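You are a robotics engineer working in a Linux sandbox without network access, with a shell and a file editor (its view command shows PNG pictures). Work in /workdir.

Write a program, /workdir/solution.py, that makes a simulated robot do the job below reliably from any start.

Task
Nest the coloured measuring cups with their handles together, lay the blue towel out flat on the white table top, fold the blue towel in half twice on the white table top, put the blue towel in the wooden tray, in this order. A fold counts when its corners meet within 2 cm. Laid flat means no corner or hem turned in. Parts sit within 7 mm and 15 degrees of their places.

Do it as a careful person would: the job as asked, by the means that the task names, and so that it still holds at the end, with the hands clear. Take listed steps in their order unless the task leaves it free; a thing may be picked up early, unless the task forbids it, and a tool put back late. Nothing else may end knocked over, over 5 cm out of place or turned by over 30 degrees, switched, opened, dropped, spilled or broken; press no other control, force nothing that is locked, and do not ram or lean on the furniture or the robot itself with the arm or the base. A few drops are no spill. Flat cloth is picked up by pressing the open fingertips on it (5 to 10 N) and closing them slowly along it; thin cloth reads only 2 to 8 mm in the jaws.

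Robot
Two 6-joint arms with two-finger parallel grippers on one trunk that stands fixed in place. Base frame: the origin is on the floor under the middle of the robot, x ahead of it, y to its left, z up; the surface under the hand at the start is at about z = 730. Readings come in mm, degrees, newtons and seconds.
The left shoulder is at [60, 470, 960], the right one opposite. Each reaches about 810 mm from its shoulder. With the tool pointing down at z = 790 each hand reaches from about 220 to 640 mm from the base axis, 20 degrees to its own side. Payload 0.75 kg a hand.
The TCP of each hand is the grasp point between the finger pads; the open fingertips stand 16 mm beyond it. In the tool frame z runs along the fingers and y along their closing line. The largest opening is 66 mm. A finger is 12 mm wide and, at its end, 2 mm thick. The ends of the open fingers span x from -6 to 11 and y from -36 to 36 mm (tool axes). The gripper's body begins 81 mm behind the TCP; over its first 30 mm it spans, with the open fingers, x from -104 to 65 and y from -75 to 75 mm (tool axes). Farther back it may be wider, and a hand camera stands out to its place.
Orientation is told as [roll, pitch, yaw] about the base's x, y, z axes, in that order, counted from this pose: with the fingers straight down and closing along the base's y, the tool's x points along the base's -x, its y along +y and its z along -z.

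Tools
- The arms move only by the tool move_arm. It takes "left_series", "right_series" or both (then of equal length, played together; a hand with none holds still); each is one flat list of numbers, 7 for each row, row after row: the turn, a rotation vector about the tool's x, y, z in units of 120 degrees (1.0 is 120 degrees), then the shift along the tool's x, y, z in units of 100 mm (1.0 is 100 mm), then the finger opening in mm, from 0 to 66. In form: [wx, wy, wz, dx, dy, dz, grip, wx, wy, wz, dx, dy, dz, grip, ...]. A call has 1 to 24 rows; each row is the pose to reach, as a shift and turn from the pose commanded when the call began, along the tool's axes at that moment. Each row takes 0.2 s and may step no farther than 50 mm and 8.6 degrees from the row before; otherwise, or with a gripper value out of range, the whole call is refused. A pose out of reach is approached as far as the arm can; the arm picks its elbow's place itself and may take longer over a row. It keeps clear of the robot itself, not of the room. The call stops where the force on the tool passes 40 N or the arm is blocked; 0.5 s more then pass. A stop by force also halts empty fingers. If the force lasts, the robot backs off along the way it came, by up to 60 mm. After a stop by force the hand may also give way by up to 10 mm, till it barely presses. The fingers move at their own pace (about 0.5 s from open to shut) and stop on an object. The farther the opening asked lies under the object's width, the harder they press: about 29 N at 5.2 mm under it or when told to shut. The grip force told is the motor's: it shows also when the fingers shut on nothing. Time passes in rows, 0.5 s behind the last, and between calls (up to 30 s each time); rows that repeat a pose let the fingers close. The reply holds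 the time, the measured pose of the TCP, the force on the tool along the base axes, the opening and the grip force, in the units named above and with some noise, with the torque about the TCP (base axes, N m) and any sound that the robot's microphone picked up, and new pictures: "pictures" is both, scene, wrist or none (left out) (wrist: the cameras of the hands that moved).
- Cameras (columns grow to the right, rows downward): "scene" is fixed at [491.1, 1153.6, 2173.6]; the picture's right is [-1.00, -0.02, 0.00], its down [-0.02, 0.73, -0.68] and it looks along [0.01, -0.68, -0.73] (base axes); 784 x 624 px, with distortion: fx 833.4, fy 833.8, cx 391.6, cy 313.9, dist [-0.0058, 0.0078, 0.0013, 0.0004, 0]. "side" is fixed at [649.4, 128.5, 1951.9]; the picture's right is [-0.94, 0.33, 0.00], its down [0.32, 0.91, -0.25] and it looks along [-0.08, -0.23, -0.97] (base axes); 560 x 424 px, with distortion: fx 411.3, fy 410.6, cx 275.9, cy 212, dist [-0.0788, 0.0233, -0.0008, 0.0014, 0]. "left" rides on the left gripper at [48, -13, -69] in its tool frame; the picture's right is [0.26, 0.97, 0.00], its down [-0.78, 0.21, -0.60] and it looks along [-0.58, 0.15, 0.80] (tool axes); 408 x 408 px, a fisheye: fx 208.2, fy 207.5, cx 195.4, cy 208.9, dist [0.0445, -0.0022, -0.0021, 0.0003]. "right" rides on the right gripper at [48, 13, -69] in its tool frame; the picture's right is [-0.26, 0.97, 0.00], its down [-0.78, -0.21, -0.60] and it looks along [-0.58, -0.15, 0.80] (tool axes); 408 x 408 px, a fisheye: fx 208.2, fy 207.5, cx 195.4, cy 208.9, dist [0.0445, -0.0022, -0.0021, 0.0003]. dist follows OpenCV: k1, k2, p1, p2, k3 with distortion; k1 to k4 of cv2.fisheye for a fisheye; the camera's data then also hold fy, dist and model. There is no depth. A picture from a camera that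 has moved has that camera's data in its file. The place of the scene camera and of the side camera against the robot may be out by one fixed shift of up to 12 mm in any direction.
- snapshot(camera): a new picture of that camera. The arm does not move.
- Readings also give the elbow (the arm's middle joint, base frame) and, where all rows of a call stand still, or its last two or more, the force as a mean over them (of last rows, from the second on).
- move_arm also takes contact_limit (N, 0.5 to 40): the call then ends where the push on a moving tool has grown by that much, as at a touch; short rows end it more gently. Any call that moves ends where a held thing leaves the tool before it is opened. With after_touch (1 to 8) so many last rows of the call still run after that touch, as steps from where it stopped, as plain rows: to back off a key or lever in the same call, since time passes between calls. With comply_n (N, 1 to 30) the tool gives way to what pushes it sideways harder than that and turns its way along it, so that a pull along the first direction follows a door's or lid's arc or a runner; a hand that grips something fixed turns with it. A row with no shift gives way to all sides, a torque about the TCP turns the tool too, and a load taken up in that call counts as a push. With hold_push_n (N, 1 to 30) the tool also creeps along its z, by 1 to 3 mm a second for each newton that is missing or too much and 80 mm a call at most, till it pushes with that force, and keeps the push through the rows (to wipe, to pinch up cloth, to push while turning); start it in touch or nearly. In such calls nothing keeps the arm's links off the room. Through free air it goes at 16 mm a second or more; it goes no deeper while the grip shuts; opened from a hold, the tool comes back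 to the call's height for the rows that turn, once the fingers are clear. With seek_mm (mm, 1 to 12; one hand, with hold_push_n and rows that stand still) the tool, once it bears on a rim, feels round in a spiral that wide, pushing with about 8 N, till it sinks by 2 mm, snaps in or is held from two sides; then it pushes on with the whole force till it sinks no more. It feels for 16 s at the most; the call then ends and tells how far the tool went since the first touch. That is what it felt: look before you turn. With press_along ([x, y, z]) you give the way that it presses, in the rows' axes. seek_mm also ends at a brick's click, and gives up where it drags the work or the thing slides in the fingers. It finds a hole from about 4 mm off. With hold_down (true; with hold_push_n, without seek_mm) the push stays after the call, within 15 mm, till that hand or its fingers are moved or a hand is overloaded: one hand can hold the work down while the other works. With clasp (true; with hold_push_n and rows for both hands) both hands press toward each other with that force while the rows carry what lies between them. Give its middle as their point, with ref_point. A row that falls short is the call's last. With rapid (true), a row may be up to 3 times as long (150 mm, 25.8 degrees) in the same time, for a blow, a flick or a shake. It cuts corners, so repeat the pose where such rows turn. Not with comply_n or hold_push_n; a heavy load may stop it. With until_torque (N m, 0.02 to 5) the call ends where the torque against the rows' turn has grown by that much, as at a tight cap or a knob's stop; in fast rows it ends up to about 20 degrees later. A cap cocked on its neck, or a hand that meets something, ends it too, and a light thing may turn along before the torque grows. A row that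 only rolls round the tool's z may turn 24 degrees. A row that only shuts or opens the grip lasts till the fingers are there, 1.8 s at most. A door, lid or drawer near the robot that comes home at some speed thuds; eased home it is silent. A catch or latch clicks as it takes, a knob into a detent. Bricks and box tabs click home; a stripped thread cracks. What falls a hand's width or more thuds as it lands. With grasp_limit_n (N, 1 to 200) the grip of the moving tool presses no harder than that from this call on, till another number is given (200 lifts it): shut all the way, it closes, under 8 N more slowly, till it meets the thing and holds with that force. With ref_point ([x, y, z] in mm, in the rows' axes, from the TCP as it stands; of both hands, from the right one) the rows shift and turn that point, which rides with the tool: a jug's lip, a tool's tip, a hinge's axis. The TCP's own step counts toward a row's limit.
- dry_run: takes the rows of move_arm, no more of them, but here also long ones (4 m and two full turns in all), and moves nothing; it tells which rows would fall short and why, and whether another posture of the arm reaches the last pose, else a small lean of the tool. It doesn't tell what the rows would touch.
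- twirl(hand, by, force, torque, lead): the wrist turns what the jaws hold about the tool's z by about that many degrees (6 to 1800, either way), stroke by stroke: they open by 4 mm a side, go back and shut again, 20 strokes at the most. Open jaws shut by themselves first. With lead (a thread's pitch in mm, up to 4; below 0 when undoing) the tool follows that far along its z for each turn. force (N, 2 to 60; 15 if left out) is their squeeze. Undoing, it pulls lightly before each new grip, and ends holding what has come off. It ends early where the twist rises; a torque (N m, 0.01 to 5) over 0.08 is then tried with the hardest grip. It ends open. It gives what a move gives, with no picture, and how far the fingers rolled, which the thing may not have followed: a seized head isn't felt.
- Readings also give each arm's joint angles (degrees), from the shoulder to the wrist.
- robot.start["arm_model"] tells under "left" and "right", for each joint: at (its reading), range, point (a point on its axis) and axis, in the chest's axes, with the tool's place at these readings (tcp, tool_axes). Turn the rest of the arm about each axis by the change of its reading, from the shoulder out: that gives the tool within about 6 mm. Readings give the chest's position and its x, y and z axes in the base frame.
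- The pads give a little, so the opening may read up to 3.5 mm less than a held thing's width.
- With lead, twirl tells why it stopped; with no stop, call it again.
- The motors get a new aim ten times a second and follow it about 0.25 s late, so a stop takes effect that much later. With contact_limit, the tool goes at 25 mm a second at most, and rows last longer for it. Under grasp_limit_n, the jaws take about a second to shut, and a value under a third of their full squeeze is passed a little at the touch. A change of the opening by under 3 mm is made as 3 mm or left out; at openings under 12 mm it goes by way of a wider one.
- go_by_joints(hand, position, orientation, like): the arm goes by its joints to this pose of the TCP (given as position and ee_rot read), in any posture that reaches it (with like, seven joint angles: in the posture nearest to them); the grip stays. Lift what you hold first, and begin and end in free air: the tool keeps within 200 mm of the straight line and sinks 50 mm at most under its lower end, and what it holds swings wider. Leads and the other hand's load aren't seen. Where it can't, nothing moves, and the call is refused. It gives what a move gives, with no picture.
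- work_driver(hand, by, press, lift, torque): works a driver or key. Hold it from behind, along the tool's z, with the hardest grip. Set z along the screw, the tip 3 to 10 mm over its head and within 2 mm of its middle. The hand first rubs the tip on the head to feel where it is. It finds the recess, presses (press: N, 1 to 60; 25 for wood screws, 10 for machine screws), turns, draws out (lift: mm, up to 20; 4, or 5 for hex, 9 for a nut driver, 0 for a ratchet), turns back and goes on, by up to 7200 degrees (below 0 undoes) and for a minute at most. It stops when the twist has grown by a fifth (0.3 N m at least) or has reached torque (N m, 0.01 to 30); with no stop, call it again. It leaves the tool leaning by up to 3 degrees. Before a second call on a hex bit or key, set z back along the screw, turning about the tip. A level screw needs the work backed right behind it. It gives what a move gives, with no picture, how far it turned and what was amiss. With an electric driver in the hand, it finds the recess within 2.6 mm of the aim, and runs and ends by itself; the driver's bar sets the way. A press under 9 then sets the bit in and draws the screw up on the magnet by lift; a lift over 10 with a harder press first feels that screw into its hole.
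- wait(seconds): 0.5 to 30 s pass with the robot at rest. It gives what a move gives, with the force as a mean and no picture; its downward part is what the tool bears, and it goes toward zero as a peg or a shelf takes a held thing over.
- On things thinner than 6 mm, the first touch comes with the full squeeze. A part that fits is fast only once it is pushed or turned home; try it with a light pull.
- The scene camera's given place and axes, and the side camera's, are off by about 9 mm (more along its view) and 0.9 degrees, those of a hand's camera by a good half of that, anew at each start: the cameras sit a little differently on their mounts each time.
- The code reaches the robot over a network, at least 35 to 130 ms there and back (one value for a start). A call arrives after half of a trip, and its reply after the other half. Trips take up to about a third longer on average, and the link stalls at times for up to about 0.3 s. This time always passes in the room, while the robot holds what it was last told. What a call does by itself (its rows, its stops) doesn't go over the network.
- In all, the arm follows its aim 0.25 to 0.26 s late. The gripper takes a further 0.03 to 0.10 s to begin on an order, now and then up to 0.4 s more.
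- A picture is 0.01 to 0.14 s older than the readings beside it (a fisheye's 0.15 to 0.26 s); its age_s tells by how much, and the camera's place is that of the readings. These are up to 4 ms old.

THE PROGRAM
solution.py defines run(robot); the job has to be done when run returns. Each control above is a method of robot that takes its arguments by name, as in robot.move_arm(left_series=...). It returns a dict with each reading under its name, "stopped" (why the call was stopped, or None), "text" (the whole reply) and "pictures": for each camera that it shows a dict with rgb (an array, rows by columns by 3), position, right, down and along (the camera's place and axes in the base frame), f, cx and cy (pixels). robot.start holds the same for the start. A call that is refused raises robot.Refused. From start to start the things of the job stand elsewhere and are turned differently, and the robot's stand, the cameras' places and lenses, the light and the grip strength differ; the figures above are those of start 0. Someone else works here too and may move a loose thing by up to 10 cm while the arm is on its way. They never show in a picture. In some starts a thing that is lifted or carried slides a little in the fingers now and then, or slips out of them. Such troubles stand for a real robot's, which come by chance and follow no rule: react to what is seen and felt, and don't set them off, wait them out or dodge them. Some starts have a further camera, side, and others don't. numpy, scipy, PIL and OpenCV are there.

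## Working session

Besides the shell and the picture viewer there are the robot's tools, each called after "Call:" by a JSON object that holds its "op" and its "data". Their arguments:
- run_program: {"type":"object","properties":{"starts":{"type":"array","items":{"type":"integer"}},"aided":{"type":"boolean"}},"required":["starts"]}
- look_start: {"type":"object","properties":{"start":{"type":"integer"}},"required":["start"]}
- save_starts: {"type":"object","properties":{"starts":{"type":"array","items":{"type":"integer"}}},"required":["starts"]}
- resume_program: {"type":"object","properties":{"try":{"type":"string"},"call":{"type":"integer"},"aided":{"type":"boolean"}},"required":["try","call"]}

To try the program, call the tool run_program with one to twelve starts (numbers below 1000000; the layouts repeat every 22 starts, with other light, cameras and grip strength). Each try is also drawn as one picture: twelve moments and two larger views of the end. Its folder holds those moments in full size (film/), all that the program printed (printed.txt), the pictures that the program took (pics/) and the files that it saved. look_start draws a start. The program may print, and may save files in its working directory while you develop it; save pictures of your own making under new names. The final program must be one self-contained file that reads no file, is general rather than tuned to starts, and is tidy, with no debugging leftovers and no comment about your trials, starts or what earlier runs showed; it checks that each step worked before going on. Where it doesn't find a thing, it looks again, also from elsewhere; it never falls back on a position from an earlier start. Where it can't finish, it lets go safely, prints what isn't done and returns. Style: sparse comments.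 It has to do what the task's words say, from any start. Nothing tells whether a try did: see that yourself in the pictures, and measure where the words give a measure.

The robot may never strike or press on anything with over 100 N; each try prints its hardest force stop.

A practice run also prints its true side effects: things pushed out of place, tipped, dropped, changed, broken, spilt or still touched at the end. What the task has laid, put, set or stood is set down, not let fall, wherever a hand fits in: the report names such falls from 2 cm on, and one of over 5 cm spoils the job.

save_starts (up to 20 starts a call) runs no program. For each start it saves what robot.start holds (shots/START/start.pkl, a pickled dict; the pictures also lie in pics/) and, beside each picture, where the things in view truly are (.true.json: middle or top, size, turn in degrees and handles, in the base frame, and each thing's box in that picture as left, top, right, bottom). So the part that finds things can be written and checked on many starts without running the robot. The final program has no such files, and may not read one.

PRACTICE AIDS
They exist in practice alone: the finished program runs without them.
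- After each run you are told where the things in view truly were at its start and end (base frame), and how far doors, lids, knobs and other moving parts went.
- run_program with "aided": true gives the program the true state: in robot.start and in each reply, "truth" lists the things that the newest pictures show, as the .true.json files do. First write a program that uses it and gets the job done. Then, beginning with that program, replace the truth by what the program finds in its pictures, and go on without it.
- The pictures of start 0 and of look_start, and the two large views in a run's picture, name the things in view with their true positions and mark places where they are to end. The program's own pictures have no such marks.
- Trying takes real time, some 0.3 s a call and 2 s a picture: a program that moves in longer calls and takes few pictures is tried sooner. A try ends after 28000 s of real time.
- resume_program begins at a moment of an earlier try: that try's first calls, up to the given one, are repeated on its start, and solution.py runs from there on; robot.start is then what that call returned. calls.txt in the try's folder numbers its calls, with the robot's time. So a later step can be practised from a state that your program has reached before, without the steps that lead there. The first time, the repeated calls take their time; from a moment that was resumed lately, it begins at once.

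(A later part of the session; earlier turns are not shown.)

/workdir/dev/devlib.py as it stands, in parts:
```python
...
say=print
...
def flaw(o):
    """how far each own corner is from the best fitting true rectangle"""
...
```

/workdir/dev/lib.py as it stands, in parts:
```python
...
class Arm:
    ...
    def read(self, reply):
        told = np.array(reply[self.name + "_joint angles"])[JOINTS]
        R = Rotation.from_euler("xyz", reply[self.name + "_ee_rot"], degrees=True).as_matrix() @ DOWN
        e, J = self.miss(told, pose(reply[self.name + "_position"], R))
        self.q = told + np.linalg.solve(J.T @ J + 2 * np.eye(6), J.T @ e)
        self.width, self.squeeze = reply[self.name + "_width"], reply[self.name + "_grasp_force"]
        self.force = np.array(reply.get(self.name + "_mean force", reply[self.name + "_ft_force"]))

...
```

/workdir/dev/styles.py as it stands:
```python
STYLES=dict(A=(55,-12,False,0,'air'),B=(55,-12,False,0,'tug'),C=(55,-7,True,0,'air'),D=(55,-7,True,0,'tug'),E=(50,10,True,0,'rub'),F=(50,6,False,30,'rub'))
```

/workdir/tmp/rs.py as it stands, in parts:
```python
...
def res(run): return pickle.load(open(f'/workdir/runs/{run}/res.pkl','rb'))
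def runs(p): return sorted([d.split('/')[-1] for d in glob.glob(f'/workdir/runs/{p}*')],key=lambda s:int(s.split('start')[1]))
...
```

```bash
cd /workdir && cat src/p4_cups.py
```

```text
# ---------------------------------------------------------------- nesting the cups

PARK = {"left": ((300, 330, 1000), -30), "right": ((300, -330, 1000), 30)}
SURVEY = {"left": [((270, 290, 900), -35, 8), ((400, 260, 930), -60, 0), ((520, 240, 930), -140, -8),
                   ((420, 130, 960), 0, -12), ((460, 80, 905), 70, 0), ((340, 40, 920), 15, 18)],
          "right": [((270, -250, 930), 55, 15), ((450, -100, 925), 125, 0), ((470, 20, 935), 60, 25),
                    ((380, -40, 960), 50, -5), ((280, 10, 905), 0, 0), ((370, -10, 905), 150, 10)]}
BITE = 10.0
PAD = 2.5
AJAR = 22.0
FLOOR = 4.0
DROP = 10.0
ASKEW, ASIDE = 9.0, 5.3


def reach_for(arm, target):
    return arm.solve(target, arm.seed(target))


def go(rig, arm, target):
    q = arm.solve(target)
    if q is None or np.abs(q - arm.goal).max() > 60:
        q = reach_for(arm, target)
    if q is None:
        raise Trouble(f"the {arm.name} hand cannot reach {target[:3, 3].round()}")
    rig.travel({arm: q})


def park(rig, *arms):
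    rig.travel({arm: reach_for(arm, hand_pose(*PARK[arm.name])) for arm in arms})


def strain(arm, T):
    """Distance from the shoulder to the wrist."""
    return norm(T[..., :3, 3] - 200 * T[..., :3, 2] - arm.shoulder)


class Pinch:
    """A way to hold a cup by its wall: where on the rim, with the cup on which side, and how much the hand leans."""

    def __init__(self, cup, azimuth, side, lean):
        self.lean, self.spot = lean, (azimuth, side)
        self.handle_hidden = abs(side * (azimuth - 180) + 70)
        wall = heading(azimuth) * (cup.radius - WALL / 2) + UP * (cup.height - BITE)
        self.hand = hand_pose(wall, azimuth + 90 * side, lean) @ pose((-PAD, 0, -TIP))
        self.outer_finger = heading(azimuth) * (cup.radius + 10)
        back, inward = -heading(azimuth + 90 * side), -heading(azimuth)
        self.peek = back * 5 + inward * cup.radius / 2 + UP * 100
        self.aside = back * 15 + inward * (cup.radius + 42) + UP * 80

    def over(self, T):
        return T @ shifted(self.hand, self.peek)

    def beside(self, T):
        return T @ shifted(self.hand, self.aside)


class Nesting:
    def __init__(self, rig):
        self.rig = rig
        self.cups = [Cup(*kind) for kind in CUP_KINDS]
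        self.bare = self.site = self.moving = self.astray = self.lookout = None
        self.settled = False
        self.pinches, self.tried, self.failed, self.rejected = {}, None, [], []
        for cup in self.cups:
            pinches = [Pinch(cup, azimuth, side, lean) for azimuth in range(60, 301, 15) for side in (-1, 1)
                       for lean in (0, 12, -12, 22, 30, 37, 43)]
            still = np.eye(4)
            self.pinches[cup] = pinches, np.array([[p.over(still), p.hand, p.beside(still), p.hand] for p in pinches])

    def survey(self):
        rig, views = self.rig, []
        for arm in rig.arms:
            rig.jump(arm, reach_for(arm, hand_pose(*PARK[arm.name])))
        for arm in rig.arms[::-1]:
            for place in SURVEY[arm.name]:
                go(rig, arm, hand_pose(*place))
                views += rig.look(arm)
            park(rig, arm)
            seat_camera(arm, views[-len(SURVEY[arm.name]):])
        calibrate(rig, self.cups, views)
        self.bare = bare_table(views, self.cups)

    def room_around(self, points, without, reserved=True):
        """Distance of the points from all cups but the given one, and from the place reserved for the nest."""
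        taken = [cup.footprint() for cup in self.cups if cup is not without and cup.pose is not None]
        if reserved and self.site is not None and without is not self.cups[0]:
            taken.append(self.cups[0].footprint(self.site))
        centres, radii = map(np.concatenate, zip(*taken))
        return (norm((np.asarray(points)[..., None, :] - centres)[..., :2]) - radii).min(-1)

    def plan(self, arm, cup, source, target, nesting):
        """The easiest pinch with which the arm can take the cup from source to target, and its cost."""
        pinches, stations = self.pinches[cup]
        stations = np.concatenate([source @ stations[:, :2], target @ stations[:, 2:]], 1)
        strains = strain(arm, stations).max(1)
        fingers = np.array([pinch.outer_finger for pinch in pinches])
        room = self.room_around(carry(source, fingers), cup, reserved=False)
        if not nesting:
            room = np.minimum(room, self.room_around(carry(target, fingers), cup))
        costs = np.array([(abs(pinch.lean) + 0.07 * pinch.handle_hidden) * (1 if nesting else 0.3) for pinch in pinches])
        costs += 0.2 * (strains - 555).clip(0) + (25 - room).clip(0) + 0.002 * strains
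        costs += [25 * self.failed.count((arm, cup, pinch.spot)) for pinch in pinches]
        possible = (strains < 587) & (room > 10) & (clearance(stations).min(1) > 0)
        for k in [k for k in costs.argsort() if possible[k]][:25]:
            qs = [reach_for(arm, T) for T in stations[k]]
            if all(q is not None and arm.room(q) > 2 and q[4] > 12 for q in qs):
                way = [arm.tool(q) @ inv(pinches[k].hand) for q in np.linspace(qs[0], qs[2], 10)[1:]]
                if min(map(cup.nearest, way)) > min(STAND_FRONT + 8, cup.nearest(source)):
                    return costs[k], arm, pinches[k]
        return math.inf, arm, None

    def best_plan(self, cup, source, target, nesting):
        return min((self.plan(arm, cup, source, target, nesting) for arm in self.rig.arms), key=lambda plan: plan[0])

    def seat(self, cup):
        """Where the cup belongs in the next larger one."""
        outer = self.cups[self.cups.index(cup) - 1]
        twist = wrap(yaw_of(self.cups[0].pose) - yaw_of(outer.pose))
        return outer.pose @ pose(UP * FLOOR, turn(UP * twist))

    def way_station(self, cup, goal, nesting):
        """A free place for the cup from which it is easy to take on to goal, and the cost of going by it."""
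        free = cv2.distanceTransform(self.bare, cv2.DIST_L2, 5) * CELL
        spots = GRID[::7, ::7][free[::7, ::7] > cup.radius + 10]
        spots = spots[self.room_around(spots, cup) > cup.radius + 12]
        reaches = np.array([norm((spots - arm.shoulder)[:, :2]) for arm in self.rig.arms])
        far = norm((cup.pose[:3, 3] - self.rig.left.shoulder)[:2]) > 700
        order = reaches[0].clip(500) + far * reaches[1].clip(620) + 0.05 * norm(spots - cup.pose[:3, 3])
        best = math.inf, None
        for count, spot in enumerate(spots[order.argsort()[:60]]):
            for yaw in range(0, 360, 45):
                T = standing(*spot[:2], yaw)
                points, radii = cup.footprint(T)
                if (self.room_around(points, cup) - radii).min() > 12 and on_grid(free, points).min() > 6:
                    cost = self.best_plan(cup, cup.pose, T, False)[0]
                    if cost < best[0]:
                        cost += self.best_plan(cup, T, goal, nesting)[0]
                        best = (cost, T) if cost < best[0] else best
            if best[0] < 12 + count:
                break
        return best

    def in_the_way(self, site):
        """The cups that stand where the largest one would."""
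        points, radii = self.cups[0].footprint(site)
        return [cup for cup in self.cups[1:] if (norm((points[:, None] - cup.footprint()[0])[..., :2])
                                                 - radii[:, None] - cup.footprint()[1]).min() < 12]

    def choose_site(self):
        """A place for the nest by the table's left edge, out of the towel's way."""
        red, left = self.cups[0], self.rig.left
        free = cv2.distanceTransform(self.bare, cv2.DIST_L2, 5) * CELL
        spots = GRID[::5, ::5][free[::5, ::5] > red.radius + 12]
        spots = spots[norm((spots - left.shoulder)[:, :2]) < 550]
        sites = [standing(*spot[:2], yaw) for spot in spots[spots[:, 1] > spots[:, 1].max() - 40]
                 for yaw in range(0, 181, 30)]
        sites = [site for site in sites if all(gap(site, other)[0] > 30 for other in self.rejected)]
        sites.sort(key=lambda site: 20 * len(self.in_the_way(site)) - site[1, 3] + 0.4 * abs(site[0, 3] - 410))
        for site in sites[:150]:
            parked = [(cup, cup.pose) for cup in self.in_the_way(site)]
            for cup, _ in parked:
                cup.pose = None
            cost = self.plan(left, red, red.pose, site, False)[0]
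            for cup, T in parked:
                cup.pose = T
            if cost < math.inf:
                return site
        return None

    def stack(self):
        return [cup for cup in self.cups if cup.nested or cup is self.cups[0]]

    def see_nest(self, view):
        """Updates the poses of the nested cups; tells whether the innermost was seen."""
        *outer, top = self.stack()
        before = top.pose
        if not top.locate(view):
            return False
        moved = gap(before, top.pose)[0] > 10
        for cup in outer:
            cup.pose = top.pose @ inv(before) @ cup.pose if moved else cup.pose
            cup.track(view, cup.pose)
        return True

    def search(self, seen, name):
        """Looks from the survey's places in turn until seen accepts a picture."""
        rig = self.rig
        for arm in rig.arms:
            arm.grip = OPEN
            park(rig, *rig.arms)
            for place in SURVEY[arm.name]:
                go(rig, arm, hand_pose(*place))
                if seen(rig.look(arm)[0]):
                    return
        raise Trouble(f"the {name} is not to be seen")

    def pick(self, arm, cup, pinch):
        """Takes the cup by its wall and lifts it."""
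        rig = self.rig
        arm.grip = AJAR
        grasp = cup.pose @ pinch.hand
        rig.move(arm, shifted(grasp, UP * 60), shifted(grasp, UP * 42))
        self.moving = arm, cup, grasp
        rig.lower({arm: grasp}, [24, 13, 0], step=6.5)
        if (arm.tool() - grasp)[2, 3] > 5:
            raise Trouble(f"the fingers did not get round the {cup.name} cup's wall")
        print('  grasp', (arm.tool() - grasp)[:3, 3], arm.offset)  # DEBUG
        rig.fingers([arm], 0, 7)
        if not arm.holds() or arm.width > 6:
            raise Trouble(f"missed the {cup.name} cup")
        rig.move(arm, shifted(grasp, UP * 15), shifted(grasp, UP * 75), step=20)

    def in_hand(self, arm, cup, view, held):
        """The cup's pose in the tool's frame."""
        T, agree = cup.fit(view, arm.tool() @ held, [2, 2, 2, 2, 2, 4], (16, 8, 4, 2.5, 2.5))
        d = inv(arm.tool()) @ T  # DEBUG
        print('  held', agree, d[:3, 3] - held[:3, 3], turn_of(d[:3, :3] @ held[:3, :3].T), arm.width)  # DEBUG
        if agree < 12 or not arm.holds():
            raise Trouble(f"the {cup.name} cup is not in the hand")
        return inv(arm.tool()) @ T

    def set_down(self, arm, cup, pinch, target):
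        rig = self.rig
        go(rig, arm, pinch.beside(target))
        hand = target @ inv(self.in_hand(arm, cup, rig.look(arm)[0], inv(pinch.hand)))
        rig.move(arm, shifted(hand, UP * 70), shifted(hand, UP * 32), step=20)
        rig.lower({arm: hand}, [18, 8, 0.5], step=5)
        cup.pose, cup.shifted = target, True

    def insert(self, arm, cup, pinch):
        """Lowers the held cup into the innermost one and moves both onto the axis of the largest."""
        rig, red, outer = self.rig, self.cups[0], self.stack()[-1]
        go(rig, arm, pinch.beside(self.seat(cup)))
        view = rig.look(arm)[0]
        held = self.in_hand(arm, cup, view, inv(pinch.hand))
        before = outer.pose
        if not self.see_nest(view):
            self.astray = outer
            raise Trouble("the nest is not in its place")
        print('  outer', outer.pose[:3, 3] - before[:3, 3], outer.pose[:3, 3] - red.pose[:3, 3], round(yaw_of(outer.pose)))  # DEBUG
        target = self.seat(cup)
        hand, rim = target @ inv(held), outer.height - FLOOR
        rig.move(arm, shifted(hand, UP * (rim + 38)), shifted(hand, UP * (rim + 29)), step=20)
        rig.lower({arm: hand}, [rim + 17, rim + 8, rim + 5, rim + 2, rim - 10])
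        print('  in', arm.tool()[:3, 3] - hand[:3, 3] - UP * (rim - 10), arm.force)  # DEBUG
        if (arm.tool() - hand)[2, 3] > rim - 5:
            raise Trouble(f"the {cup.name} cup caught on the rim")
        aside = at((red.pose - target)[:2, 3].clip(-7, 7), 0)
        rig.move(arm, shifted(arm.wanted(), UP * (DROP + 16 - rim)), shifted(arm.wanted(), UP * (DROP + 10 - rim) + aside), step=6)
        print('  down', arm.tool()[:3, 3] - hand[:3, 3] - UP * DROP - aside, arm.force)  # DEBUG
        cup.pose, cup.nested, cup.foot = shifted(target, aside), True, outer.foot + FLOOR

    def release(self, arm):
        rig = self.rig
        self.moving = None
        rig.fingers([arm], 14)
        rig.move(arm, shifted(arm.wanted(), UP * 25), step=10)
        arm.grip = OPEN

    def poise(self, arm, point, yaw):
        """Brings the fingertips down to point, closing across yaw; returns the tool's pose there, or None."""
        for lean in (0, 12, -12, 24, -24):
            for flip in (0, 180):
                T = fingertips(point, yaw + flip, lean)
                q = reach_for(arm, shifted(T, UP * 60))
                if q is not None and strain(arm, T) < 578 and arm.room(q) > 4 and q[4] > 12 and clearance(T) > 0:
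                    self.rig.travel({arm: q})
                    self.rig.move(arm, shifted(T, UP * 40))
                    self.rig.lower({arm: T}, [24, 13, 0], step=6.5)
                    return T
        return None

    def adjust(self, askew=ASKEW, aside=ASIDE):
        """Nudges the cups if the innermost handle is off or they are not on one axis. Tells whether it did."""
        rig, arm, stack = self.rig, self.lookout[0], self.stack()
        red, cup = stack[0], stack[-1]
        yaw, twist = yaw_of(red.pose), wrap(yaw_of(cup.pose) - yaw_of(red.pose))
        rim = at(cup.pose[:2, 3], cup.foot + cup.height - 6)
        outermost, innermost = (at((inner.pose - red.pose)[:2, 3], 0) for inner in (stack[1], cup))
        if abs(twist) > 22:
            arm.grip = 0
            bearings = yaw + np.sign(twist) * np.linspace(abs(twist) + 25, 22, 10)
            arc = [rim + (cup.radius + 35) * heading(angle) for angle in bearings]
            T = self.poise(arm, arc[0], bearings.mean())
            if T is not None:
                rig.move(arm, *[shifted(T, point - arc[0]) for point in arc], step=6)
        elif abs(twist) > askew:
            arm.grip = OPEN
            T = self.poise(arm, rim + (cup.radius + 38) * heading(yaw), yaw)
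            if T is not None:
                rig.fingers([arm], 25, 5)
                rig.fingers([arm], 40)
        elif max(norm(outermost), norm(innermost)) > aside:
            # The innermost cup is pushed from within; once their play is used up, it takes the others along.
            off, carried = (outermost, stack[1:]) if norm(outermost) > aside - 1.5 else (innermost, [cup])
            play = sum(outer.radius - WALL - inner.radius for outer, inner in zip(carried, carried[1:]))
            spare, free = min(2, play / 4), cup.radius - WALL - 4.5
            arm.grip = 0
            T = self.poise(arm, rim, bearing(off) + 90)
            if T is not None:
                ends = [spare - play - free, spare + free, 0] if play > 2 else [-play - free, 0]
                rig.move(arm, *[shifted(T, end * unit(off) - innermost) for end in ends], step=3)
        else:
            return False
        rig.move(arm, shifted(arm.wanted(), UP * 40), step=15)
        return T is not None

    def true_up(self, *tolerances):
        """Looks into the nest, and nudges its cups until they sit on one axis with their handles together."""
        (arm, pinch), top = self.lookout, self.stack()[-1]
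        for retries in (3, 2, 1, 0):
            arm.grip = OPEN
            go(self.rig, arm, pinch.over(self.seat(top)))
            if not self.see_nest(self.rig.look(arm)[0]):
                self.astray = top
                raise Trouble(f"the {top.name} cup is not where it was put")
            print('  nest', round(wrap(yaw_of(top.pose) - yaw_of(self.cups[0].pose)), 1), [round(norm((cup.pose - self.cups[0].pose)[:2, 3]), 1) for cup in self.stack()[1:]], len(self.rig.robot.log) - 1)  # DEBUG
            if not (retries and self.adjust(*tolerances)):
                return

    def transfer(self, cup, target=None):
        """Takes the cup to target, or into the nest. Tells whether it did; it does not if the cup has moved."""
        rig = self.rig
        _, arm, pinch = self.best_plan(cup, cup.pose, self.seat(cup) if target is None else target, target is None)
        if pinch is None:
            raise Trouble(f"there is no way to take the {cup.name} cup")
        self.tried = arm, cup, pinch.spot
        other = rig.left if arm is rig.right else rig.right
        if gap(other.wanted(), hand_pose(*PARK[other.name]))[0] > 20:
            park(rig, other)
        arm.grip = OPEN
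        go(rig, arm, pinch.over(cup.pose))
        before = cup.pose
        if not cup.locate(rig.look(arm)[0]):
            self.astray = cup
            raise Trouble(f"the {cup.name} cup is not in its place")
        print(cup.name, arm.name, pinch.lean, cup.pose[:3, 3] - before[:3, 3], 'nest' if target is None else target[:2, 3])  # DEBUG
        if max(gap(before, cup.pose)) > 10:
            return False
        self.pick(arm, cup, pinch)
        if target is None:
            self.insert(arm, cup, pinch)
        else:
            self.set_down(arm, cup, pinch, target)
        self.release(arm)
        if cup.nested:
            self.lookout = arm, pinch
            self.true_up()
            return True
        go(rig, arm, pinch.over(cup.pose))
        if not cup.locate(rig.look(arm)[0]):
            self.astray = cup
            raise Trouble(f"the {cup.name} cup is not where it was put")
        return True

    def advance(self):
        """Takes the next step."""
        red = self.cups[0]
        lost = self.astray or next((cup for cup in self.cups if cup.pose is None), None)
        self.astray = None
        if lost in self.stack()[1:]:
            self.search(self.see_nest, "nest")
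            park(self.rig, *self.rig.arms)
            if self.adjust():
                self.true_up()
        elif lost:
            self.search(lambda view: lost.locate(view, 1000), lost.name + " cup")
        elif not self.settled:
            self.site = self.choose_site() if self.site is None else self.site
            blocking = [] if self.site is None else self.in_the_way(self.site)
            station = self.way_station(blocking[0], self.site, True)[1] if blocking else None
            if station is not None:
                self.transfer(blocking[0], station)
            elif blocking:
                self.rejected.append(self.site)
                self.site = None
            elif self.site is None or self.transfer(red, self.site):
                self.settled, self.site = True, None
        else:
            cup = self.cups[len(self.stack())]
            direct = self.best_plan(cup, cup.pose, self.seat(cup), True)[0]
            limit = 60 if cup.shifted else 18
            cost, station = self.way_station(cup, self.seat(cup), True) if direct > limit else (math.inf, None)
            self.transfer(cup, station if cost < direct + 3 else None)

    def let_go(self):
        """Puts back a cup that is still in the hand, and lifts the hands clear."""
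        rig = self.rig
        if self.moving:
            arm, cup, grasp = self.moving
            if arm.holds() and gap(arm.wanted(), grasp)[0] > 12:
                rig.move(arm, shifted(arm.wanted(), UP * max(0, (grasp - arm.wanted())[2, 3] + 95)), step=20)
                go(rig, arm, shifted(grasp, UP * 95))
                rig.move(arm, shifted(grasp, UP * 32), step=20)
                rig.lower({arm: grasp}, [18, 1], step=5)
            self.release(arm)
        for arm in rig.arms:
            if arm.wanted()[2, 3] < TABLE + 130:
                rig.move(arm, shifted(arm.wanted(), UP * 60))

    def nest(self):
        for _ in range(40):
            if len(self.stack()) == len(self.cups) and not self.astray:
                return
            try:
                self.advance()
            except Trouble as trouble:
                print(trouble)
                self.failed.append(self.tried)
                self.let_go()
        raise Trouble("the cups are not nested")
```

```bash
cd /workdir && cat src/p3_sight.py; cat tmp/hm.py; cat tmp/rs.py; cat tmp/ed.py
```

```text
# ---------------------------------------------------------------- seeing the cups

# name, radius, height, hue range, least saturation; largest first
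CUP_KINDS = [("red", 59.85, 46.6, -12, 9, 0.40), ("orange", 44.9, 45.9, 10, 31, 0.62),
             ("yellow", 41.2, 45.4, 35, 60, 0.40), ("green", 35.1, 44.6, 95, 160, 0.25),
             ("teal", 30.5, 44.0, 165, 201, 0.30), ("pink", 26.05, 42.9, 305, 347, 0.22),
             ("purple", 19.45, 42.4, 235, 290, 0.28)]
HANDLE = 50.0
WALL = 2.0
CELL = 2.0
GRID = np.stack(np.meshgrid(np.arange(100, 920, CELL), np.arange(-420, 440, CELL), [TABLE]), -1)[:, :, 0]


def peak(scores, near=None, within=None):
    if near is not None:
        scores = np.where(norm((GRID - near)[..., :2]) < within, scores, -1)
    best = np.unravel_index(scores.argmax(), scores.shape)
    return GRID[best], float(scores[best])


def balance(view):
    """Adds the picture's colours relative to the white table top."""
    height, width = view.rgb.shape[:2]
    uv = np.stack(np.meshgrid(np.arange(4, width, 4), np.arange(4, height, 4)), -1).reshape(-1, 2)
    x, y, _ = view.on_plane(uv, TABLE).T
    colours = view.rgb[uv[:, 1], uv[:, 0]].astype(float)
    bright = colours.max(1)
    pale = (colours.min(1) > 0.55 * bright) & (bright < 250) & (colours[:, 2] < 1.15 * colours[:, 0])
    on_table = pale & (x > 270) & (x < 800) & (y > -400) & (y < 240)
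    pick = on_table if on_table.sum() > 60 else pale
    pick &= bright > 0.6 * np.percentile(bright[pick], 80)
    view.white = np.median(colours[pick], 0).astype(np.float32)
    view.image = cv2.GaussianBlur(view.rgb.astype(np.float32), (0, 0), 0.6) / view.white
    view.hue, view.saturation, view.value = cv2.split(cv2.cvtColor(view.image, cv2.COLOR_RGB2HSV))
    view.dark = (view.value < 0.36) & (view.saturation * view.value < 0.09)
    return view


def unblocked(view):
    """From 0 on the fingers, the lens's rim and other dark things to 1 well clear of them."""
    free = np.uint8(~cv2.morphologyEx(np.uint8(view.dark), cv2.MORPH_OPEN, np.ones((5, 5))).astype(bool))
    for side in (-1, 1):
        uv = view.pixels(carry(inv(view.arm.mount), finger_points(view.opening, side)))
        cv2.fillConvexPoly(free, cv2.convexHull(np.int32(uv)), 0)
    free[[0, -1]] = free[:, [0, -1]] = 0
    return ((cv2.distanceTransform(free, cv2.DIST_L2, 3) - 5) / 12).clip(0, 1)


class Cup:
    """One measuring cup; its frame sits in the middle of its foot, with x along the handle."""

    def __init__(self, name, radius, height, hue_from, hue_to, saturation):
        self.name, self.radius, self.height = name, radius, height
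        self.colour = hue_from, hue_to, saturation
        self.pose = None
        self.nested = self.shifted = False
        self.foot = TABLE

    def mask(self, view, vivid=False):
        """Pixels of the cup's colour; vivid leaves out what could be wood or floor tiles."""
        low, high, saturation = self.colour
        mask = ((view.hue - low) % 360 < high - low) & (view.saturation > min(saturation, 0.33)) & ~view.dark
        if vivid and saturation > 0.5:
            mask &= (view.saturation > saturation) & (view.value > 0.5)
        return np.float32(mask)

    def scores(self, view):
        """For each place on GRID, how well the cup's colour fills a disc of its size at rim and foot level."""
        mask = np.float32(binary_fill_holes(self.mask(view, vivid=True)))
        hull = sample(mask, view.project(GRID + UP * (self.foot - TABLE + self.height)))
        if not self.nested:
            hull *= sample(mask, view.project(GRID))
        span = CELL * np.arange(-(self.radius + 12) // CELL, (self.radius + 12) // CELL + 2)
        r = np.hypot(*np.meshgrid(span, span))
        disc, ring = r < self.radius - 1, (r > self.radius + 3) & (r < self.radius + 12)
        return cv2.filter2D(hull, -1, np.float32(disc / disc.sum() - ring / ring.sum()), borderType=cv2.BORDER_CONSTANT)

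    def handle_yaw(self, view, place):
        """The bearing of the handle, and how clearly it shows."""
        yaws = np.arange(0, 360, 2)
        along = np.array([heading(a) for a in yaws])[:, None, None]
        across = np.cross(UP, along)
        reach = np.arange(self.radius + 8, self.radius + HANDLE - 3, 3)[None, :, None, None]
        mask = self.mask(view)

        def cover(offsets):
            points = place + UP * self.height + along * reach + across * np.array(offsets)[:, None]
            return sample(mask, view.project(points.reshape(len(yaws), -1, 3))).mean(1)

        score = cover([-6, -3, 0, 3, 6]) - cover([-18, -14, 14, 18])
        score = (score + np.roll(score, 1) + np.roll(score, -1)) / 3
        return float(yaws[score.argmax()]), float(score.max())

    def handle_missing(self, view):
        """Tells whether the picture shows something else where the handle should be."""
        reach = np.arange(self.radius + 10, self.radius + HANDLE - 5, 2)
        uv = view.project(carry(self.pose, np.c_[reach, 0 * reach, 0 * reach + self.height]))[None]
        coloured = sample(cv2.dilate(self.mask(view), np.ones((7, 7))), uv)
        return ((sample(unblocked(view), uv) > 0.5) & (coloured < 0.5)).mean() > 0.6

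    def outline(self, eye):
        """Points of the silhouette as seen from eye, their tangents and their outward directions."""
        radius, height = self.radius, self.height
        radial = np.array([heading(a) for a in np.arange(3, 360, 6)])
        near = radial @ eye > radius
        if self.nested:
            radial, near = radial[~near], near[~near]
        points = [np.where(near[:, None], radial * (radius - 0.3) + UP * 0.3, radial * radius + UP * height)]
        tangents = [np.cross(UP, radial)]
        outward = [radial + np.where(near[:, None], -UP, UP) * 0.7]
        if not self.nested and norm(eye[:2]) > radius + 3:
            for side in (-1, 1):
                r = heading(bearing(eye) + side * math.degrees(math.acos(radius / norm(eye[:2]))))
                points.append(r * radius + UP * np.linspace(5, height - 5, 7)[:, None])
                tangents.append(np.tile(UP, (7, 1)))
                outward.append(np.tile(r, (7, 1)))
        x = np.linspace(4, HANDLE - 9, 8)
        half = 7.1 + 3.9 * x / HANDLE
        rim = np.vstack([np.c_[x, half], np.c_[x, -half], np.c_[[HANDLE] * 3, [-3, 0, 3]]])
        rim = np.c_[rim + [radius, 0], np.full(len(rim), height)]
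        out = np.array([[0, 1, 0]] * 8 + [[0, -1, 0]] * 8 + [[1, 0, 0]] * 3, float)
        rim[:, 2] -= 2.5 * (((eye - rim) * out).sum(1) > 0)
        return np.vstack(points + [rim]), np.vstack(tangents + [np.cross(UP, out)]), np.vstack(outward + [out])

    def edges(self, view, seen, reach):
        """Silhouette points, with the pixels and normals of the colour edges found within reach of them.

        seen is the cup's pose in the camera's frame.
        """
        points, tangents, outward = self.outline(inv(seen)[:3, 3])
        uv = view.pixels(carry(seen, points))
        along = view.pixels(carry(seen, points + tangents / 2)) - uv
        normals = unit(along[:, ::-1] * [1, -1])
        normals *= np.sign((normals * (view.pixels(carry(seen, points + outward / 2)) - uv)).sum(1))[:, None]
        offsets = np.arange(-reach - 3, reach + 3.01, 0.5)
        cut = sample(self.mask(view), uv[:, None] + normals[:, None] * offsets[:, None])
        steps = np.lib.stride_tricks.sliding_window_view(cut, 13, 1) @ (np.r_[np.ones(6), 0, -np.ones(6)] / 6)
        best = (steps - 0.3 * np.abs(offsets[6:-6]) / reach).argmax(1)
        found, offset = steps[np.arange(len(uv)), best] > 0.55, offsets[6:-6][best]
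        for _ in range(2):
            line = uv[:, None] + normals[:, None] * (offset[:, None] + np.arange(-3, 3.01, 0.25))[..., None]
            colours = sample(view.image, line)
            colours -= 0.75 * colours.mean(2, keepdims=True)
            inside, outside = colours[:, :3].mean(1, keepdims=True), colours[:, -3:].mean(1, keepdims=True)
            share = ((colours - outside) * (inside - outside)).sum(2) / (((inside - outside) ** 2).sum(2) + 1e-9)
            offset = offset + (share.clip(0, 1).mean(1) - 0.5) * 6.25
        found &= sample(np.float32(~view.dark), line[:, -4:]).min(1) > 0.5
        return points[found], (uv + normals * offset[:, None])[found], normals[found]

    def fit(self, view, guess, spread, reaches=(10, 5, 2.5, 2.5)):
        """Refines a pose; spread is the doubt about its six freedoms. Also tells how many edge points agree."""
        base, x = inv(view.pose) @ guess, np.zeros(6)
        for reach in reaches:
            edges = self.edges(view, base @ nudge(x), reach)
            if len(edges[0]) < 12:
                return guess, 0
            x = robust_fit(lambda x: misfit(view, base @ nudge(x), edges) + view.arm.blur, x, spread, max(0.5, reach / 4))
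        return guess @ nudge(x), int((np.abs(misfit(view, base @ nudge(x), edges)) < 1.2).sum())

    def footprint(self, T=None):
        """Points that cover the cup as seen from above, with the radius around each."""
        along = np.r_[0, self.radius + np.array([12, 26, 40])]
        return carry(self.pose if T is None else T, np.c_[along, 0 * along, 0 * along]), np.array([self.radius, 11, 12, 12])

    def nearest(self, T):
        """The least x of the cup in this pose."""
        points, radii = self.footprint(T)
        return (points[:, 0] - radii).min()

    def track(self, view, guess):
        """Takes on the pose that fits near the guess, if there is one."""
        guess = standing(*guess[:2, 3], yaw_of(guess), self.foot)
        T, agree = self.fit(view, guess, [20, 20, 1, 0.15, 0.15, 5])
        if agree >= (20 if self.nested else 35):
            self.pose = T
        return self.pose is T

    def locate(self, view, within=140):
        """Updates the cup's pose from a picture; tells whether it was there to be seen."""
        known = self.pose
        place, score = peak(self.scores(view), None if known is None else known[:3, 3], within)
        if score > 0.45:
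            yaw, clear = self.handle_yaw(view, at(place, self.foot))
            if clear > 0.45 and self.track(view, standing(*place[:2], yaw)):
                return True
        return known is not None and self.track(view, known) and not self.handle_missing(view)


def misfit(view, seen, edges):
    points, pixels, normals = edges
    return ((view.pixels(carry(seen, points)) - pixels) * normals).sum(1)


def robust_fit(residuals, x, spread, noise, rounds=4, mean=0.0):
    """Gauss-Newton fit that discounts outliers, with a Gaussian prior of the given spread about mean."""
    prior = 1 / np.asarray(spread, float) ** 2
    for _ in range(rounds):
        r = residuals(x)
        J = np.stack([(residuals(x + 0.01 * step) - r) / 0.01 for step in np.eye(len(x))], 1)
        weights = 1 / (noise**2 + r**2)
        x = x - np.linalg.solve(J.T @ (J * weights[:, None]) + np.diag(prior), J.T @ (weights * r) + prior * (x - mean))
    return x


def standing(x, y, yaw, foot=TABLE):
    return pose((x, y, foot), turn(UP * yaw))


def yaw_of(T):
    return bearing(T[:3, 0])


def blue_of(view):
    return (view.hue > 200) & (view.hue < 235) & (view.saturation > 0.25) & ~view.dark


def stamp(image, point, radius, value):
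    cell = ((point - GRID[0, 0])[:2] / CELL).round().astype(int)
    cv2.circle(image, tuple(cell.tolist()), round(radius / CELL), value, -1)


def bare_table(views, cups):
    """The cells of GRID that most views show as bare white top, or that only the cups cover."""
    discs = [(point, radius, cup.height) for cup in cups if cup.pose is not None for point, radius in zip(*cup.footprint())]
    white = seen = 0
    for view in views:
        uv, eye = view.project(GRID), view.pose[:3, 3]
        shown = sample(np.float32(~view.dark), uv)
        for point, radius, height in discs:
            for scale in 1 / (1 - np.linspace(0, height, 4) / (eye[2] - TABLE)):
                stamp(shown, eye + (point - eye) * scale, (radius + 5) * scale, 0)
        cloth = cv2.dilate(sample(np.uint8(blue_of(view)), uv), np.ones((13, 13)))
        white, seen = white + shown * sample(np.float32(view.saturation < 0.2), uv) * (cloth == 0), seen + shown
    bare = white > 0.45 * seen + 0.3
    bare = cv2.medianBlur(np.uint8(bare | binary_fill_holes(bare) & (seen < 1)), 5)
    for point, radius, _ in discs:
        stamp(bare, point, radius + 6, 1)
    return bare


def on_grid(image, points):
    cells = (np.asarray(points).reshape(1, -1, 3)[..., :2] - GRID[0, 0, :2]) / CELL
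    return np.concatenate([sample(image, part)[0] for part in np.array_split(cells, 1 + cells.shape[1] // 30000, 1)])


# ---------------------------------------------------------------- calibration

ERROR_SPREAD = np.array([1.2, 0.5, 0.6, 3.5, 3.5, 3.5, 0.6, 0.6, 0.6, 0.4, 0.4, 0.4, 5, 5, 4, 0.4, 0.4, 0.01])
TIP_CORNERS = np.array([[8.5, -33.4, 13.8], [8.5, 33.4, 13.8]])


def seat_camera(arm, views):
    """Places the hand's camera by the open fingertips, which stay put while the background changes."""
    grey = np.percentile([view.image.max(2) for view in views], 80, axis=0).astype(np.float32)
    offsets = np.stack(np.meshgrid(np.arange(-36, 36, 0.25), np.arange(-36, 36, 0.25)), -1)

    def expected(x):
        return views[0].pixels(carry(inv(arm.mount), TIP_CORNERS) - x)

    corners = []
    for uv, other in zip(expected(0), expected(0)[::-1]):
        patch = sample(grey, uv + offsets)
        finger = np.uint8(patch < np.mean(np.percentile(patch, [4, 60])))
        _, labels, stats, _ = cv2.connectedComponentsWithStats(finger)
        points = offsets[labels == 1 + stats[1:, cv2.CC_STAT_AREA].argmax()]
        outward = points @ unit([0.35 * np.sign(other[0] - uv[0]), -1])
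        corners.append(uv + points[outward > outward.max() - 0.3].mean(0))
    x = robust_fit(lambda x: (expected(x) - corners).ravel(), np.zeros(3), [99] * 3, 5)
    if np.abs(expected(x) - corners).max() < 3 and norm(x) < 25:
        arm.mount = arm.mount @ pose(x)


def calibrate(rig, cups, views):
    """Finds the cups, and with them the errors of both arms. Returns the typical misfit in pixels."""
    own = [rig.arms.index(view.arm) for view in views]
    n = 2 * len(ERROR_SPREAD)

    def cameras(x):
        return [view.arm.camera(view.q, x[:n].reshape(2, -1)[k]) for view, k in zip(views, own)]

    def adopt(x):
        for arm, errors in zip(rig.arms, x[:n].reshape(2, -1)):
            arm.errors = errors.copy()
        for view, camera in zip(views, cameras(x)):
            view.pose = camera

    # First from the cups' colour blobs.
    x = np.concatenate([arm.errors for arm in rig.arms])
    adopt(x)
    for noise, scatter in ((8.0, 70), (3.0, 25)):
        known, places, spots = [], [], []
        for cup in cups:
            maps = [cup.scores(view) for view in views]
            votes = sum(cv2.dilate((m - 0.4).clip(0), np.ones((scatter // 2,) * 2)) for m in maps)
            middle = peak(cv2.blur(votes, (9, 9)))[0]
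            peaks = [peak(m, middle, 1.3 * scatter) for m in maps]
            found = [(k, place + UP * cup.height / 2) for k, (place, score) in enumerate(peaks) if score > 0.55]
            if len(found) >= 2:
                spots += [(k, len(known), views[k].project(place)) for k, place in found]
                places.append(np.median([place for _, place in found], 0))
                known.append(cup)
        if len(known) < 4:
            raise Trouble("too few cups in view to calibrate the arms")

        def blobs(x):
            eyes = [inv(camera) for camera in cameras(x)]
            middles = np.c_[x[n:].reshape(-1, 2), np.array(places)[:, 2]]
            return np.concatenate([views[k].pixels(carry(eyes[k], middles[i])) - uv for k, i, uv in spots])

        x = np.r_[x[:n], np.array(places)[:, :2].ravel()]
        spread = np.r_[ERROR_SPREAD, ERROR_SPREAD, np.full(2 * len(known), 1e5)]
        x = robust_fit(blobs, robust_fit(blobs, x, spread, 2 * noise), spread, noise / 2)
        adopt(x)

    # Then from their outlines, allowing for each camera's blur and a little play in each view.
    places = x[n:].reshape(-1, 2)
    yaws = [max((cup.handle_yaw(view, at(xy, TABLE)) for view in views), key=lambda found: found[1])[0]
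            for cup, xy in zip(known, places)]
    m = n + 3 * len(known)
    x = np.r_[x[:n], np.c_[places, yaws].ravel(), np.zeros(2 + 6 * len(views))]
    play = np.tile([0.5, 0.5, 0.5, 0.12, 0.12, 0.12], len(views))
    spread = np.r_[ERROR_SPREAD, ERROR_SPREAD, np.full(m - n, 1e5), 1, 1, play]

    def sights(x):
        poses = [standing(*place) for place in x[n:m].reshape(-1, 3)]
        eyes = [inv(camera @ nudge(play)) for camera, play in zip(cameras(x), x[m + 2:].reshape(-1, 6))]
        return [(view, cup, eye @ T, x[m + k]) for view, eye, k in zip(views, eyes, own) for cup, T in zip(known, poses)]

    for reach in (7, 3.5, 2.5):
        edges = [cup.edges(view, seen, reach) for view, cup, seen, _ in sights(x)]

        def outlines(x):
            return np.concatenate([misfit(view, seen, found) + blur for (view, _, seen, blur), found in zip(sights(x), edges)])

        x = robust_fit(outlines, x, spread / 2, reach / 3, rounds=2)
    adopt(x)
    for arm, blur in zip(rig.arms, x[m:]):
        arm.blur = blur
    for cup, place in zip(known, x[n:m].reshape(-1, 3)):
        cup.pose = standing(*place)
    return float(np.median(np.abs(outlines(x))))

exec(open('/workdir/tmp/rs.py').read())
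from multiprocessing import Pool
def lenient(self,view,sat,wide):
    low, high, _ = self.colour
    reach = np.arange(self.radius + 10, self.radius + HANDLE - 5, 2)
    uv = view.project(carry(self.pose, np.c_[reach, 0 * reach, 0 * reach + self.height]))[None]
    tinted = ((view.hue - low + wide) % 360 < high - low + 2*wide) & (view.saturation > sat) & ~view.dark
    coloured = sample(cv2.dilate(cv2.medianBlur(np.uint8(tinted),3), np.ones((7, 7))), uv)
    return ((sample(unblocked(view), uv) > 0.5) & (coloured < 0.5)).mean()
def one(run):
    log=load(run); G=gauge(run); out=[]
    try: end=res(run)[0]['call']
    except: end=len(log)
    for v in views_of(log[:end])[12:]:
        balance(v); tc=true_cups(v.truth)
        for i,t in tc.items():
            if any(j>i and norm(tc[j][:2]-t[:2])<15 for j in tc) or t[3]>765 or t[5]>5: continue
            cup=Cup(*CUP_KINDS[i]); cup.foot=t[3]; cup.nested=t[3]>732; P=G@standing(*t[:3],cup.foot)
            if norm(P[:3,3]-v.pose[:3,3])>260: continue
            cup.pose=P
            if not cup.track(v,P): continue
            row=[i,cup.nested]
            for tw in (0,50):
                cup.pose=P@pose((0,0,0),turn(UP*tw)); row+=[cup.handle_missing(v)]+[lenient(cup,v,s,w)>0.6 for s,w in((0.15,8),(0.1,8),(0.1,15))]
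            out.append(row)
    return out
if __name__=='__main__':
    A=np.array(sum(Pool(4).map(one,runs('050')),[]),float)
    for i in range(7):
        for n in (0,1):
            a=A[(A[:,0]==i)&(A[:,1]==n)]
            if len(a): say(CUP_KINDS[i][0],n,len(a),'false',a[:,2:6].sum(0),'caught',a[:,6:].sum(0))
exec(open('/workdir/tmp/vw.py').read())
import glob
def res(run): return pickle.load(open(f'/workdir/runs/{run}/res.pkl','rb'))
def runs(p): return sorted([d.split('/')[-1] for d in glob.glob(f'/workdir/runs/{p}*')],key=lambda s:int(s.split('start')[1]))
def pic(log,call,cam):
    for j in range(call,call-4,-1):
        n,k,r=log[j]
        if n=='snapshot' and k['camera']==cam: return r['pictures'][cam]
def crop(p,centre,half,size):
    v=View(p); u=v.project(np.array(centre,float)); u=u.round().astype(int); im=np.pad(v.rgb,((200,200),(200,200),(0,0)))[u[1]+200-half:u[1]+200+half,u[0]+200-half:u[0]+200+half,::-1]
    return np.ascontiguousarray(cv2.resize(im,(size,size),interpolation=cv2.INTER_CUBIC))
def sheet(ims,cols,name='m'):
    ims=list(ims)
    while len(ims)%cols: ims.append(0*ims[0])
    cv2.imwrite(f'/workdir/tmp/{name}.png',np.vstack([np.hstack(ims[i:i+cols]) for i in range(0,len(ims),cols)]))
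def label(im,s,y=18,c=(0,0,220)): cv2.putText(im,s,(4,y),0,0.55,c,2); return im
def sub(f,a,b,n=1):
    s=open(f).read(); assert s.count(a)>=1,(f,a); open(f,'w').write(s.replace(a,b) if n==0 else s.replace(a,b,n))
def between(f,a,b,new):
    s=open(f).read(); i=s.index(a); j=s.index(b,i) if b else len(s); open(f,'w').write(s[:i]+new+s[j:])
p1,p2,p3,p4,p5,p6,p7=['/workdir/src/'+n+'.py' for n in 'p1_geom p2_arm p3_sight p4_cups p5_cloth p6_hands p7_towel'.split()]
```

```bash
cd /workdir && cat tmp/ly.py tmp/cl.py tmp/cz.py tmp/vw.py | head -90; cat > tmp/a.py <<'E'
exec(open('/workdir/tmp/rs.py').read())
for r in runs('050'):
    try: R=res(r)
    except: continue
    out=[]
    for x in R:
        if x['label']=='scan' and x['truth'] and x['state']==0 and x['truth']['lies_open']>0.93:
            f=flaw(x['truth'])
            if f.max()<=12: out.append((x['call'],round(x['t']),f.max(),x['truth']['lies_open']))
    say(r,out)
E
python3 tmp/a.py
```

```text
exec(open('/workdir/tmp/rs.py').read()); exec(open('/workdir/dev/styles.py').read())
def lays(p):
    out=[]
    for run in runs(p):
        R=res(run); S=[r for r in R if r['label']=='scan']
        for a,b in zip(S,S[1:]):
            if isinstance(b['used'],tuple) and b['truth']:
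                k=next(k for k,v in STYLES.items() if v==b['used'][0]); near=bool(b['used'][1])
                mid={r['label']:r for r in R if a['call']<r['call']<=b['call'] and r['label'] in('hanging','landed')}
                out.append(dict(run=run,k=k,near=near,a=a,b=b,**mid))
    return out
exec(open('/workdir/tmp/ly.py').read())
import sys
def closeups(p,only=None):
  for run in runs(p):
    R=res(run); C=[r for r in R if r['label']=='closeups']
    if not C or only and int(run[9:]) not in only: continue
    log=load(run); V=views_of(log)
    for r in C:
        s=[x for x in R if x['label']=='scan' and x['call']<r['call']][-1]; vs=[v for v in V if s['call']<v.j<=r['call']]
        c=np.array(s['truth']['own_corners']); order=sorted(range(4),key=lambda k:(c[k,0]>c[:,0].mean(),-c[k,1]))
        for v,i in zip(vs,(2,3,0,1)):
            yield run,r,s,v,order[i],c[order[i]],r['flaw'][i]
if __name__=='__main__':
    ims=[]
    for run,r,s,v,k,c,f in closeups('050'):
        if f>=11:
            u=v.project(c).round().astype(int); h=55; im=np.pad(v.rgb,((200,200),(200,200),(0,0)))[u[1]+200-h:u[1]+200+h,u[0]+200-h:u[0]+200+h,::-1]
            ims.append(label(np.ascontiguousarray(cv2.resize(im,(215,215),interpolation=cv2.INTER_CUBIC)),f"{run[9:]} {r['call']} c{k} f{f} z{c[2]-730:.0f}"))
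    say(len(ims)); sheet(ims[:36],6)
exec(open('/workdir/tmp/rs.py').read())
def cupshow(run,name,calls,nested=False):
    log=load(run); V=[v for v in views_of(log) if calls[0]<=v.j<=calls[1]]; G=gauge(run); ims=[]
    for v in V:
        balance(v); i=[k[0] for k in CUP_KINDS].index(name); tc=true_cups(v.truth)
        if i not in tc: continue
        cup=Cup(*CUP_KINDS[i]); cup.nested=nested; cup.foot=TABLE+4*i*nested; cup.pose=G@standing(*tc[i][:3],cup.foot)
        place,score=peak(cup.scores(v),cup.pose[:3,3],140); yaw,clear=cup.handle_yaw(v,at(place,cup.foot)); T,agree=cup.fit(v,cup.pose,[20,20,1,.15,.15,5]); miss=cup.handle_missing(v)
        u=v.project(carry(cup.pose,(cup.radius+25,0,cup.height))).round().astype(int).clip(0,407)
        say(run,v.j,'score',round(score,2),'clear',round(clear,2),'agree',agree,'missing',miss,'handle hsv',v.hue[u[1],u[0]].round(),v.saturation[u[1],u[0]].round(2),v.value[u[1],u[0]].round(2),v.white)
        im=np.ascontiguousarray(v.rgb[...,::-1]); ims+=[label(im,f'{run[9:]} {v.j}'),np.uint8(cup.mask(v)[...,None]*im*0.8+0.2*im)]
    return ims
if __name__=='__main__':
    a=cupshow('050_start24','pink',(229,250)); b=cupshow('050_start31','orange',(95,135),True)
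    sheet(a[:4]+b[-4:],4)
import sys
exec(open('/workdir/dev/lib.py').read()); exec(open('/workdir/dev/devlib.py').read())
sys.path.insert(0,'/workdir/dev')
from mont import mont
def load(run): return pickle.load(open(f'/workdir/runs/{run}/log.pkl','rb'))
def mkarm(d):
    a=Arm.__new__(Arm); a.offset=np.zeros(3); a.__dict__.update(d); return a
def views_of(log,errs=None):
    out=[]
    for j,(n,k,r) in enumerate(log):
        if n=='snapshot' and k['camera'] in('left','right') and r.get('arms'):
            i=['left','right'].index(k['camera']); a=mkarm(r['arms'][i])
            if errs: a.errors,a.mount=errs[i]['errors'],errs[i]['mount']
            v=View(r['pictures'][k['camera']]); v.arm,v.q=a,a.q.copy(); v.pose=a.camera(v.q); v.j=j; v.opening=a.width; v.truth=things(r); out.append(v)
    return out
def draw(ch,views,truth=None,xr=(760,170),yr=(260,-440),level=TABLE+1,extra=()):
    im=np.stack([mosaic(views,lambda v:np.ascontiguousarray(v.image[...,c]),level)[0] for c in (2,1,0)],-1)
    xs=np.arange(xr[0],xr[1],-1.); ys=np.arange(yr[0],yr[1],-1.)
    P=np.stack([*np.meshgrid(xs,ys,indexing='ij'),np.zeros((len(xs),len(ys)))],-1)
    im=np.ascontiguousarray(np.uint8((on_map(np.float32(im),P)*190).clip(0,255)))
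    px=lambda p:(int(round(yr[0]-p[1])),int(round(xr[0]-p[0])))
    if ch.found:
        cv2.polylines(im,[np.array([px(p) for p in ch.outline])],True,(0,160,0),1)
        for c in ch.corners:
            cv2.line(im,px(c.tip),px(c.tip+40*heading(c.inward)),(0,0,255) if c.square else (0,200,255),2); cv2.putText(im,f'{c.angle:.0f}/{c.blunt:.0f}',px(c.tip),0,0.55,(0,0,0),2)
    if truth is not None:
        for i,p in enumerate(truth): cv2.circle(im,px(p),4,(255,0,255),1); cv2.putText(im,str(i),px(p+[14,14,0]),0,0.6,(255,0,255),2)
    for p in extra: cv2.circle(im,px(p),5,(0,255,255),-1)
    return im
def tcorn(v,G):
    for o in v.truth:
        if 'towel' in o['name']: return carry(G,o['own_corners'])
050_start22 []
050_start24 []
050_start25 [(1016, 1666, np.int64(11), 0.96)]
050_start30 [(682, 1086, np.int64(7), 0.99)]
050_start31 []
050_start32 []
050_start33 [(602, 910, np.int64(11), 1.0)]
050_start35 [(628, 973, np.int64(5), 0.99), (748, 1132, np.int64(7), 1.0)]
050_start36 [(723, 1092, np.int64(3), 0.99), (790, 1198, np.int64(3), 1.0)]
050_start38 []
050_start41 []
050_start43 []
```

```bash
cd /workdir && python3 tmp/cl.py; for r in runs/050_*; do echo $r $(tail -n 3 $r/printed.txt | cut -c1-330 | grep -a '^N\|END'); done
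```

```text
37
runs/050_start22 N387/1 - - !sured_one - - - - r !l_slipped - !sured_one - r D89 a42 e29 r F40 b29 C43 - - - - - - - - - !the_towel - - END
runs/050_start24 END the cups are not nested
runs/050_start25 N647/4 - - !the_towel - - - - - - - - - - - - - r r !the_towel - r C11 h15 !e_fingers h19 !_of_reach h21 - - END
runs/050_start30 N390/2 - - - !sured_one - - r D31 !the_towel - A22 B36 r !sured_one - r F7 c18 !sured_one - E54 a20 D21 c24 B15 !the_towel - f25 h35 !_of_reach h42 - - - - - END
runs/050_start31 END the cups are not nested
runs/050_start32 N376/1 - - - - - - - - - - - - - - r !the_towel - d110 r r r F52 c36 B50 a51 - - - - END
runs/050_start33 N464/3 - - - - - F67 !the_towel - C21 b11 E54 D56 !the_towel - r r !the_towel - A19 a14 - - - - - - - - - - END
runs/050_start35 N445/1 - - - - - - - - r F5 c13 A24 e7 B20 D20 r r e44 r r B18 h31 !e_fingers h31 q88 s33- - - - END
runs/050_start36 N416/0 - - !the_towel - - - - r A29 c26 D16 f14 E3 r B3 h8 !_of_reach h8 !_of_reach h8 !sured_one h8 !_of_reach h8 - - - - !the_towel - - - - - !the_towel - !the_towel - !the_towel END
runs/050_start38 N338/1 - - - !the_towel - - - - - - - - r A76 D45 b30 F25 !sured_one - C26 e35 C29 f60 - - - - - - END
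runs/050_start41 N507/1 - - - - - - - - - - - - - - - - - - - - - - E13 END
runs/050_start43 N347/0 - - - - - - - - - r E16 d19 F22 a18 B33 c17 F16 C26 - - - - - - - - r END
```

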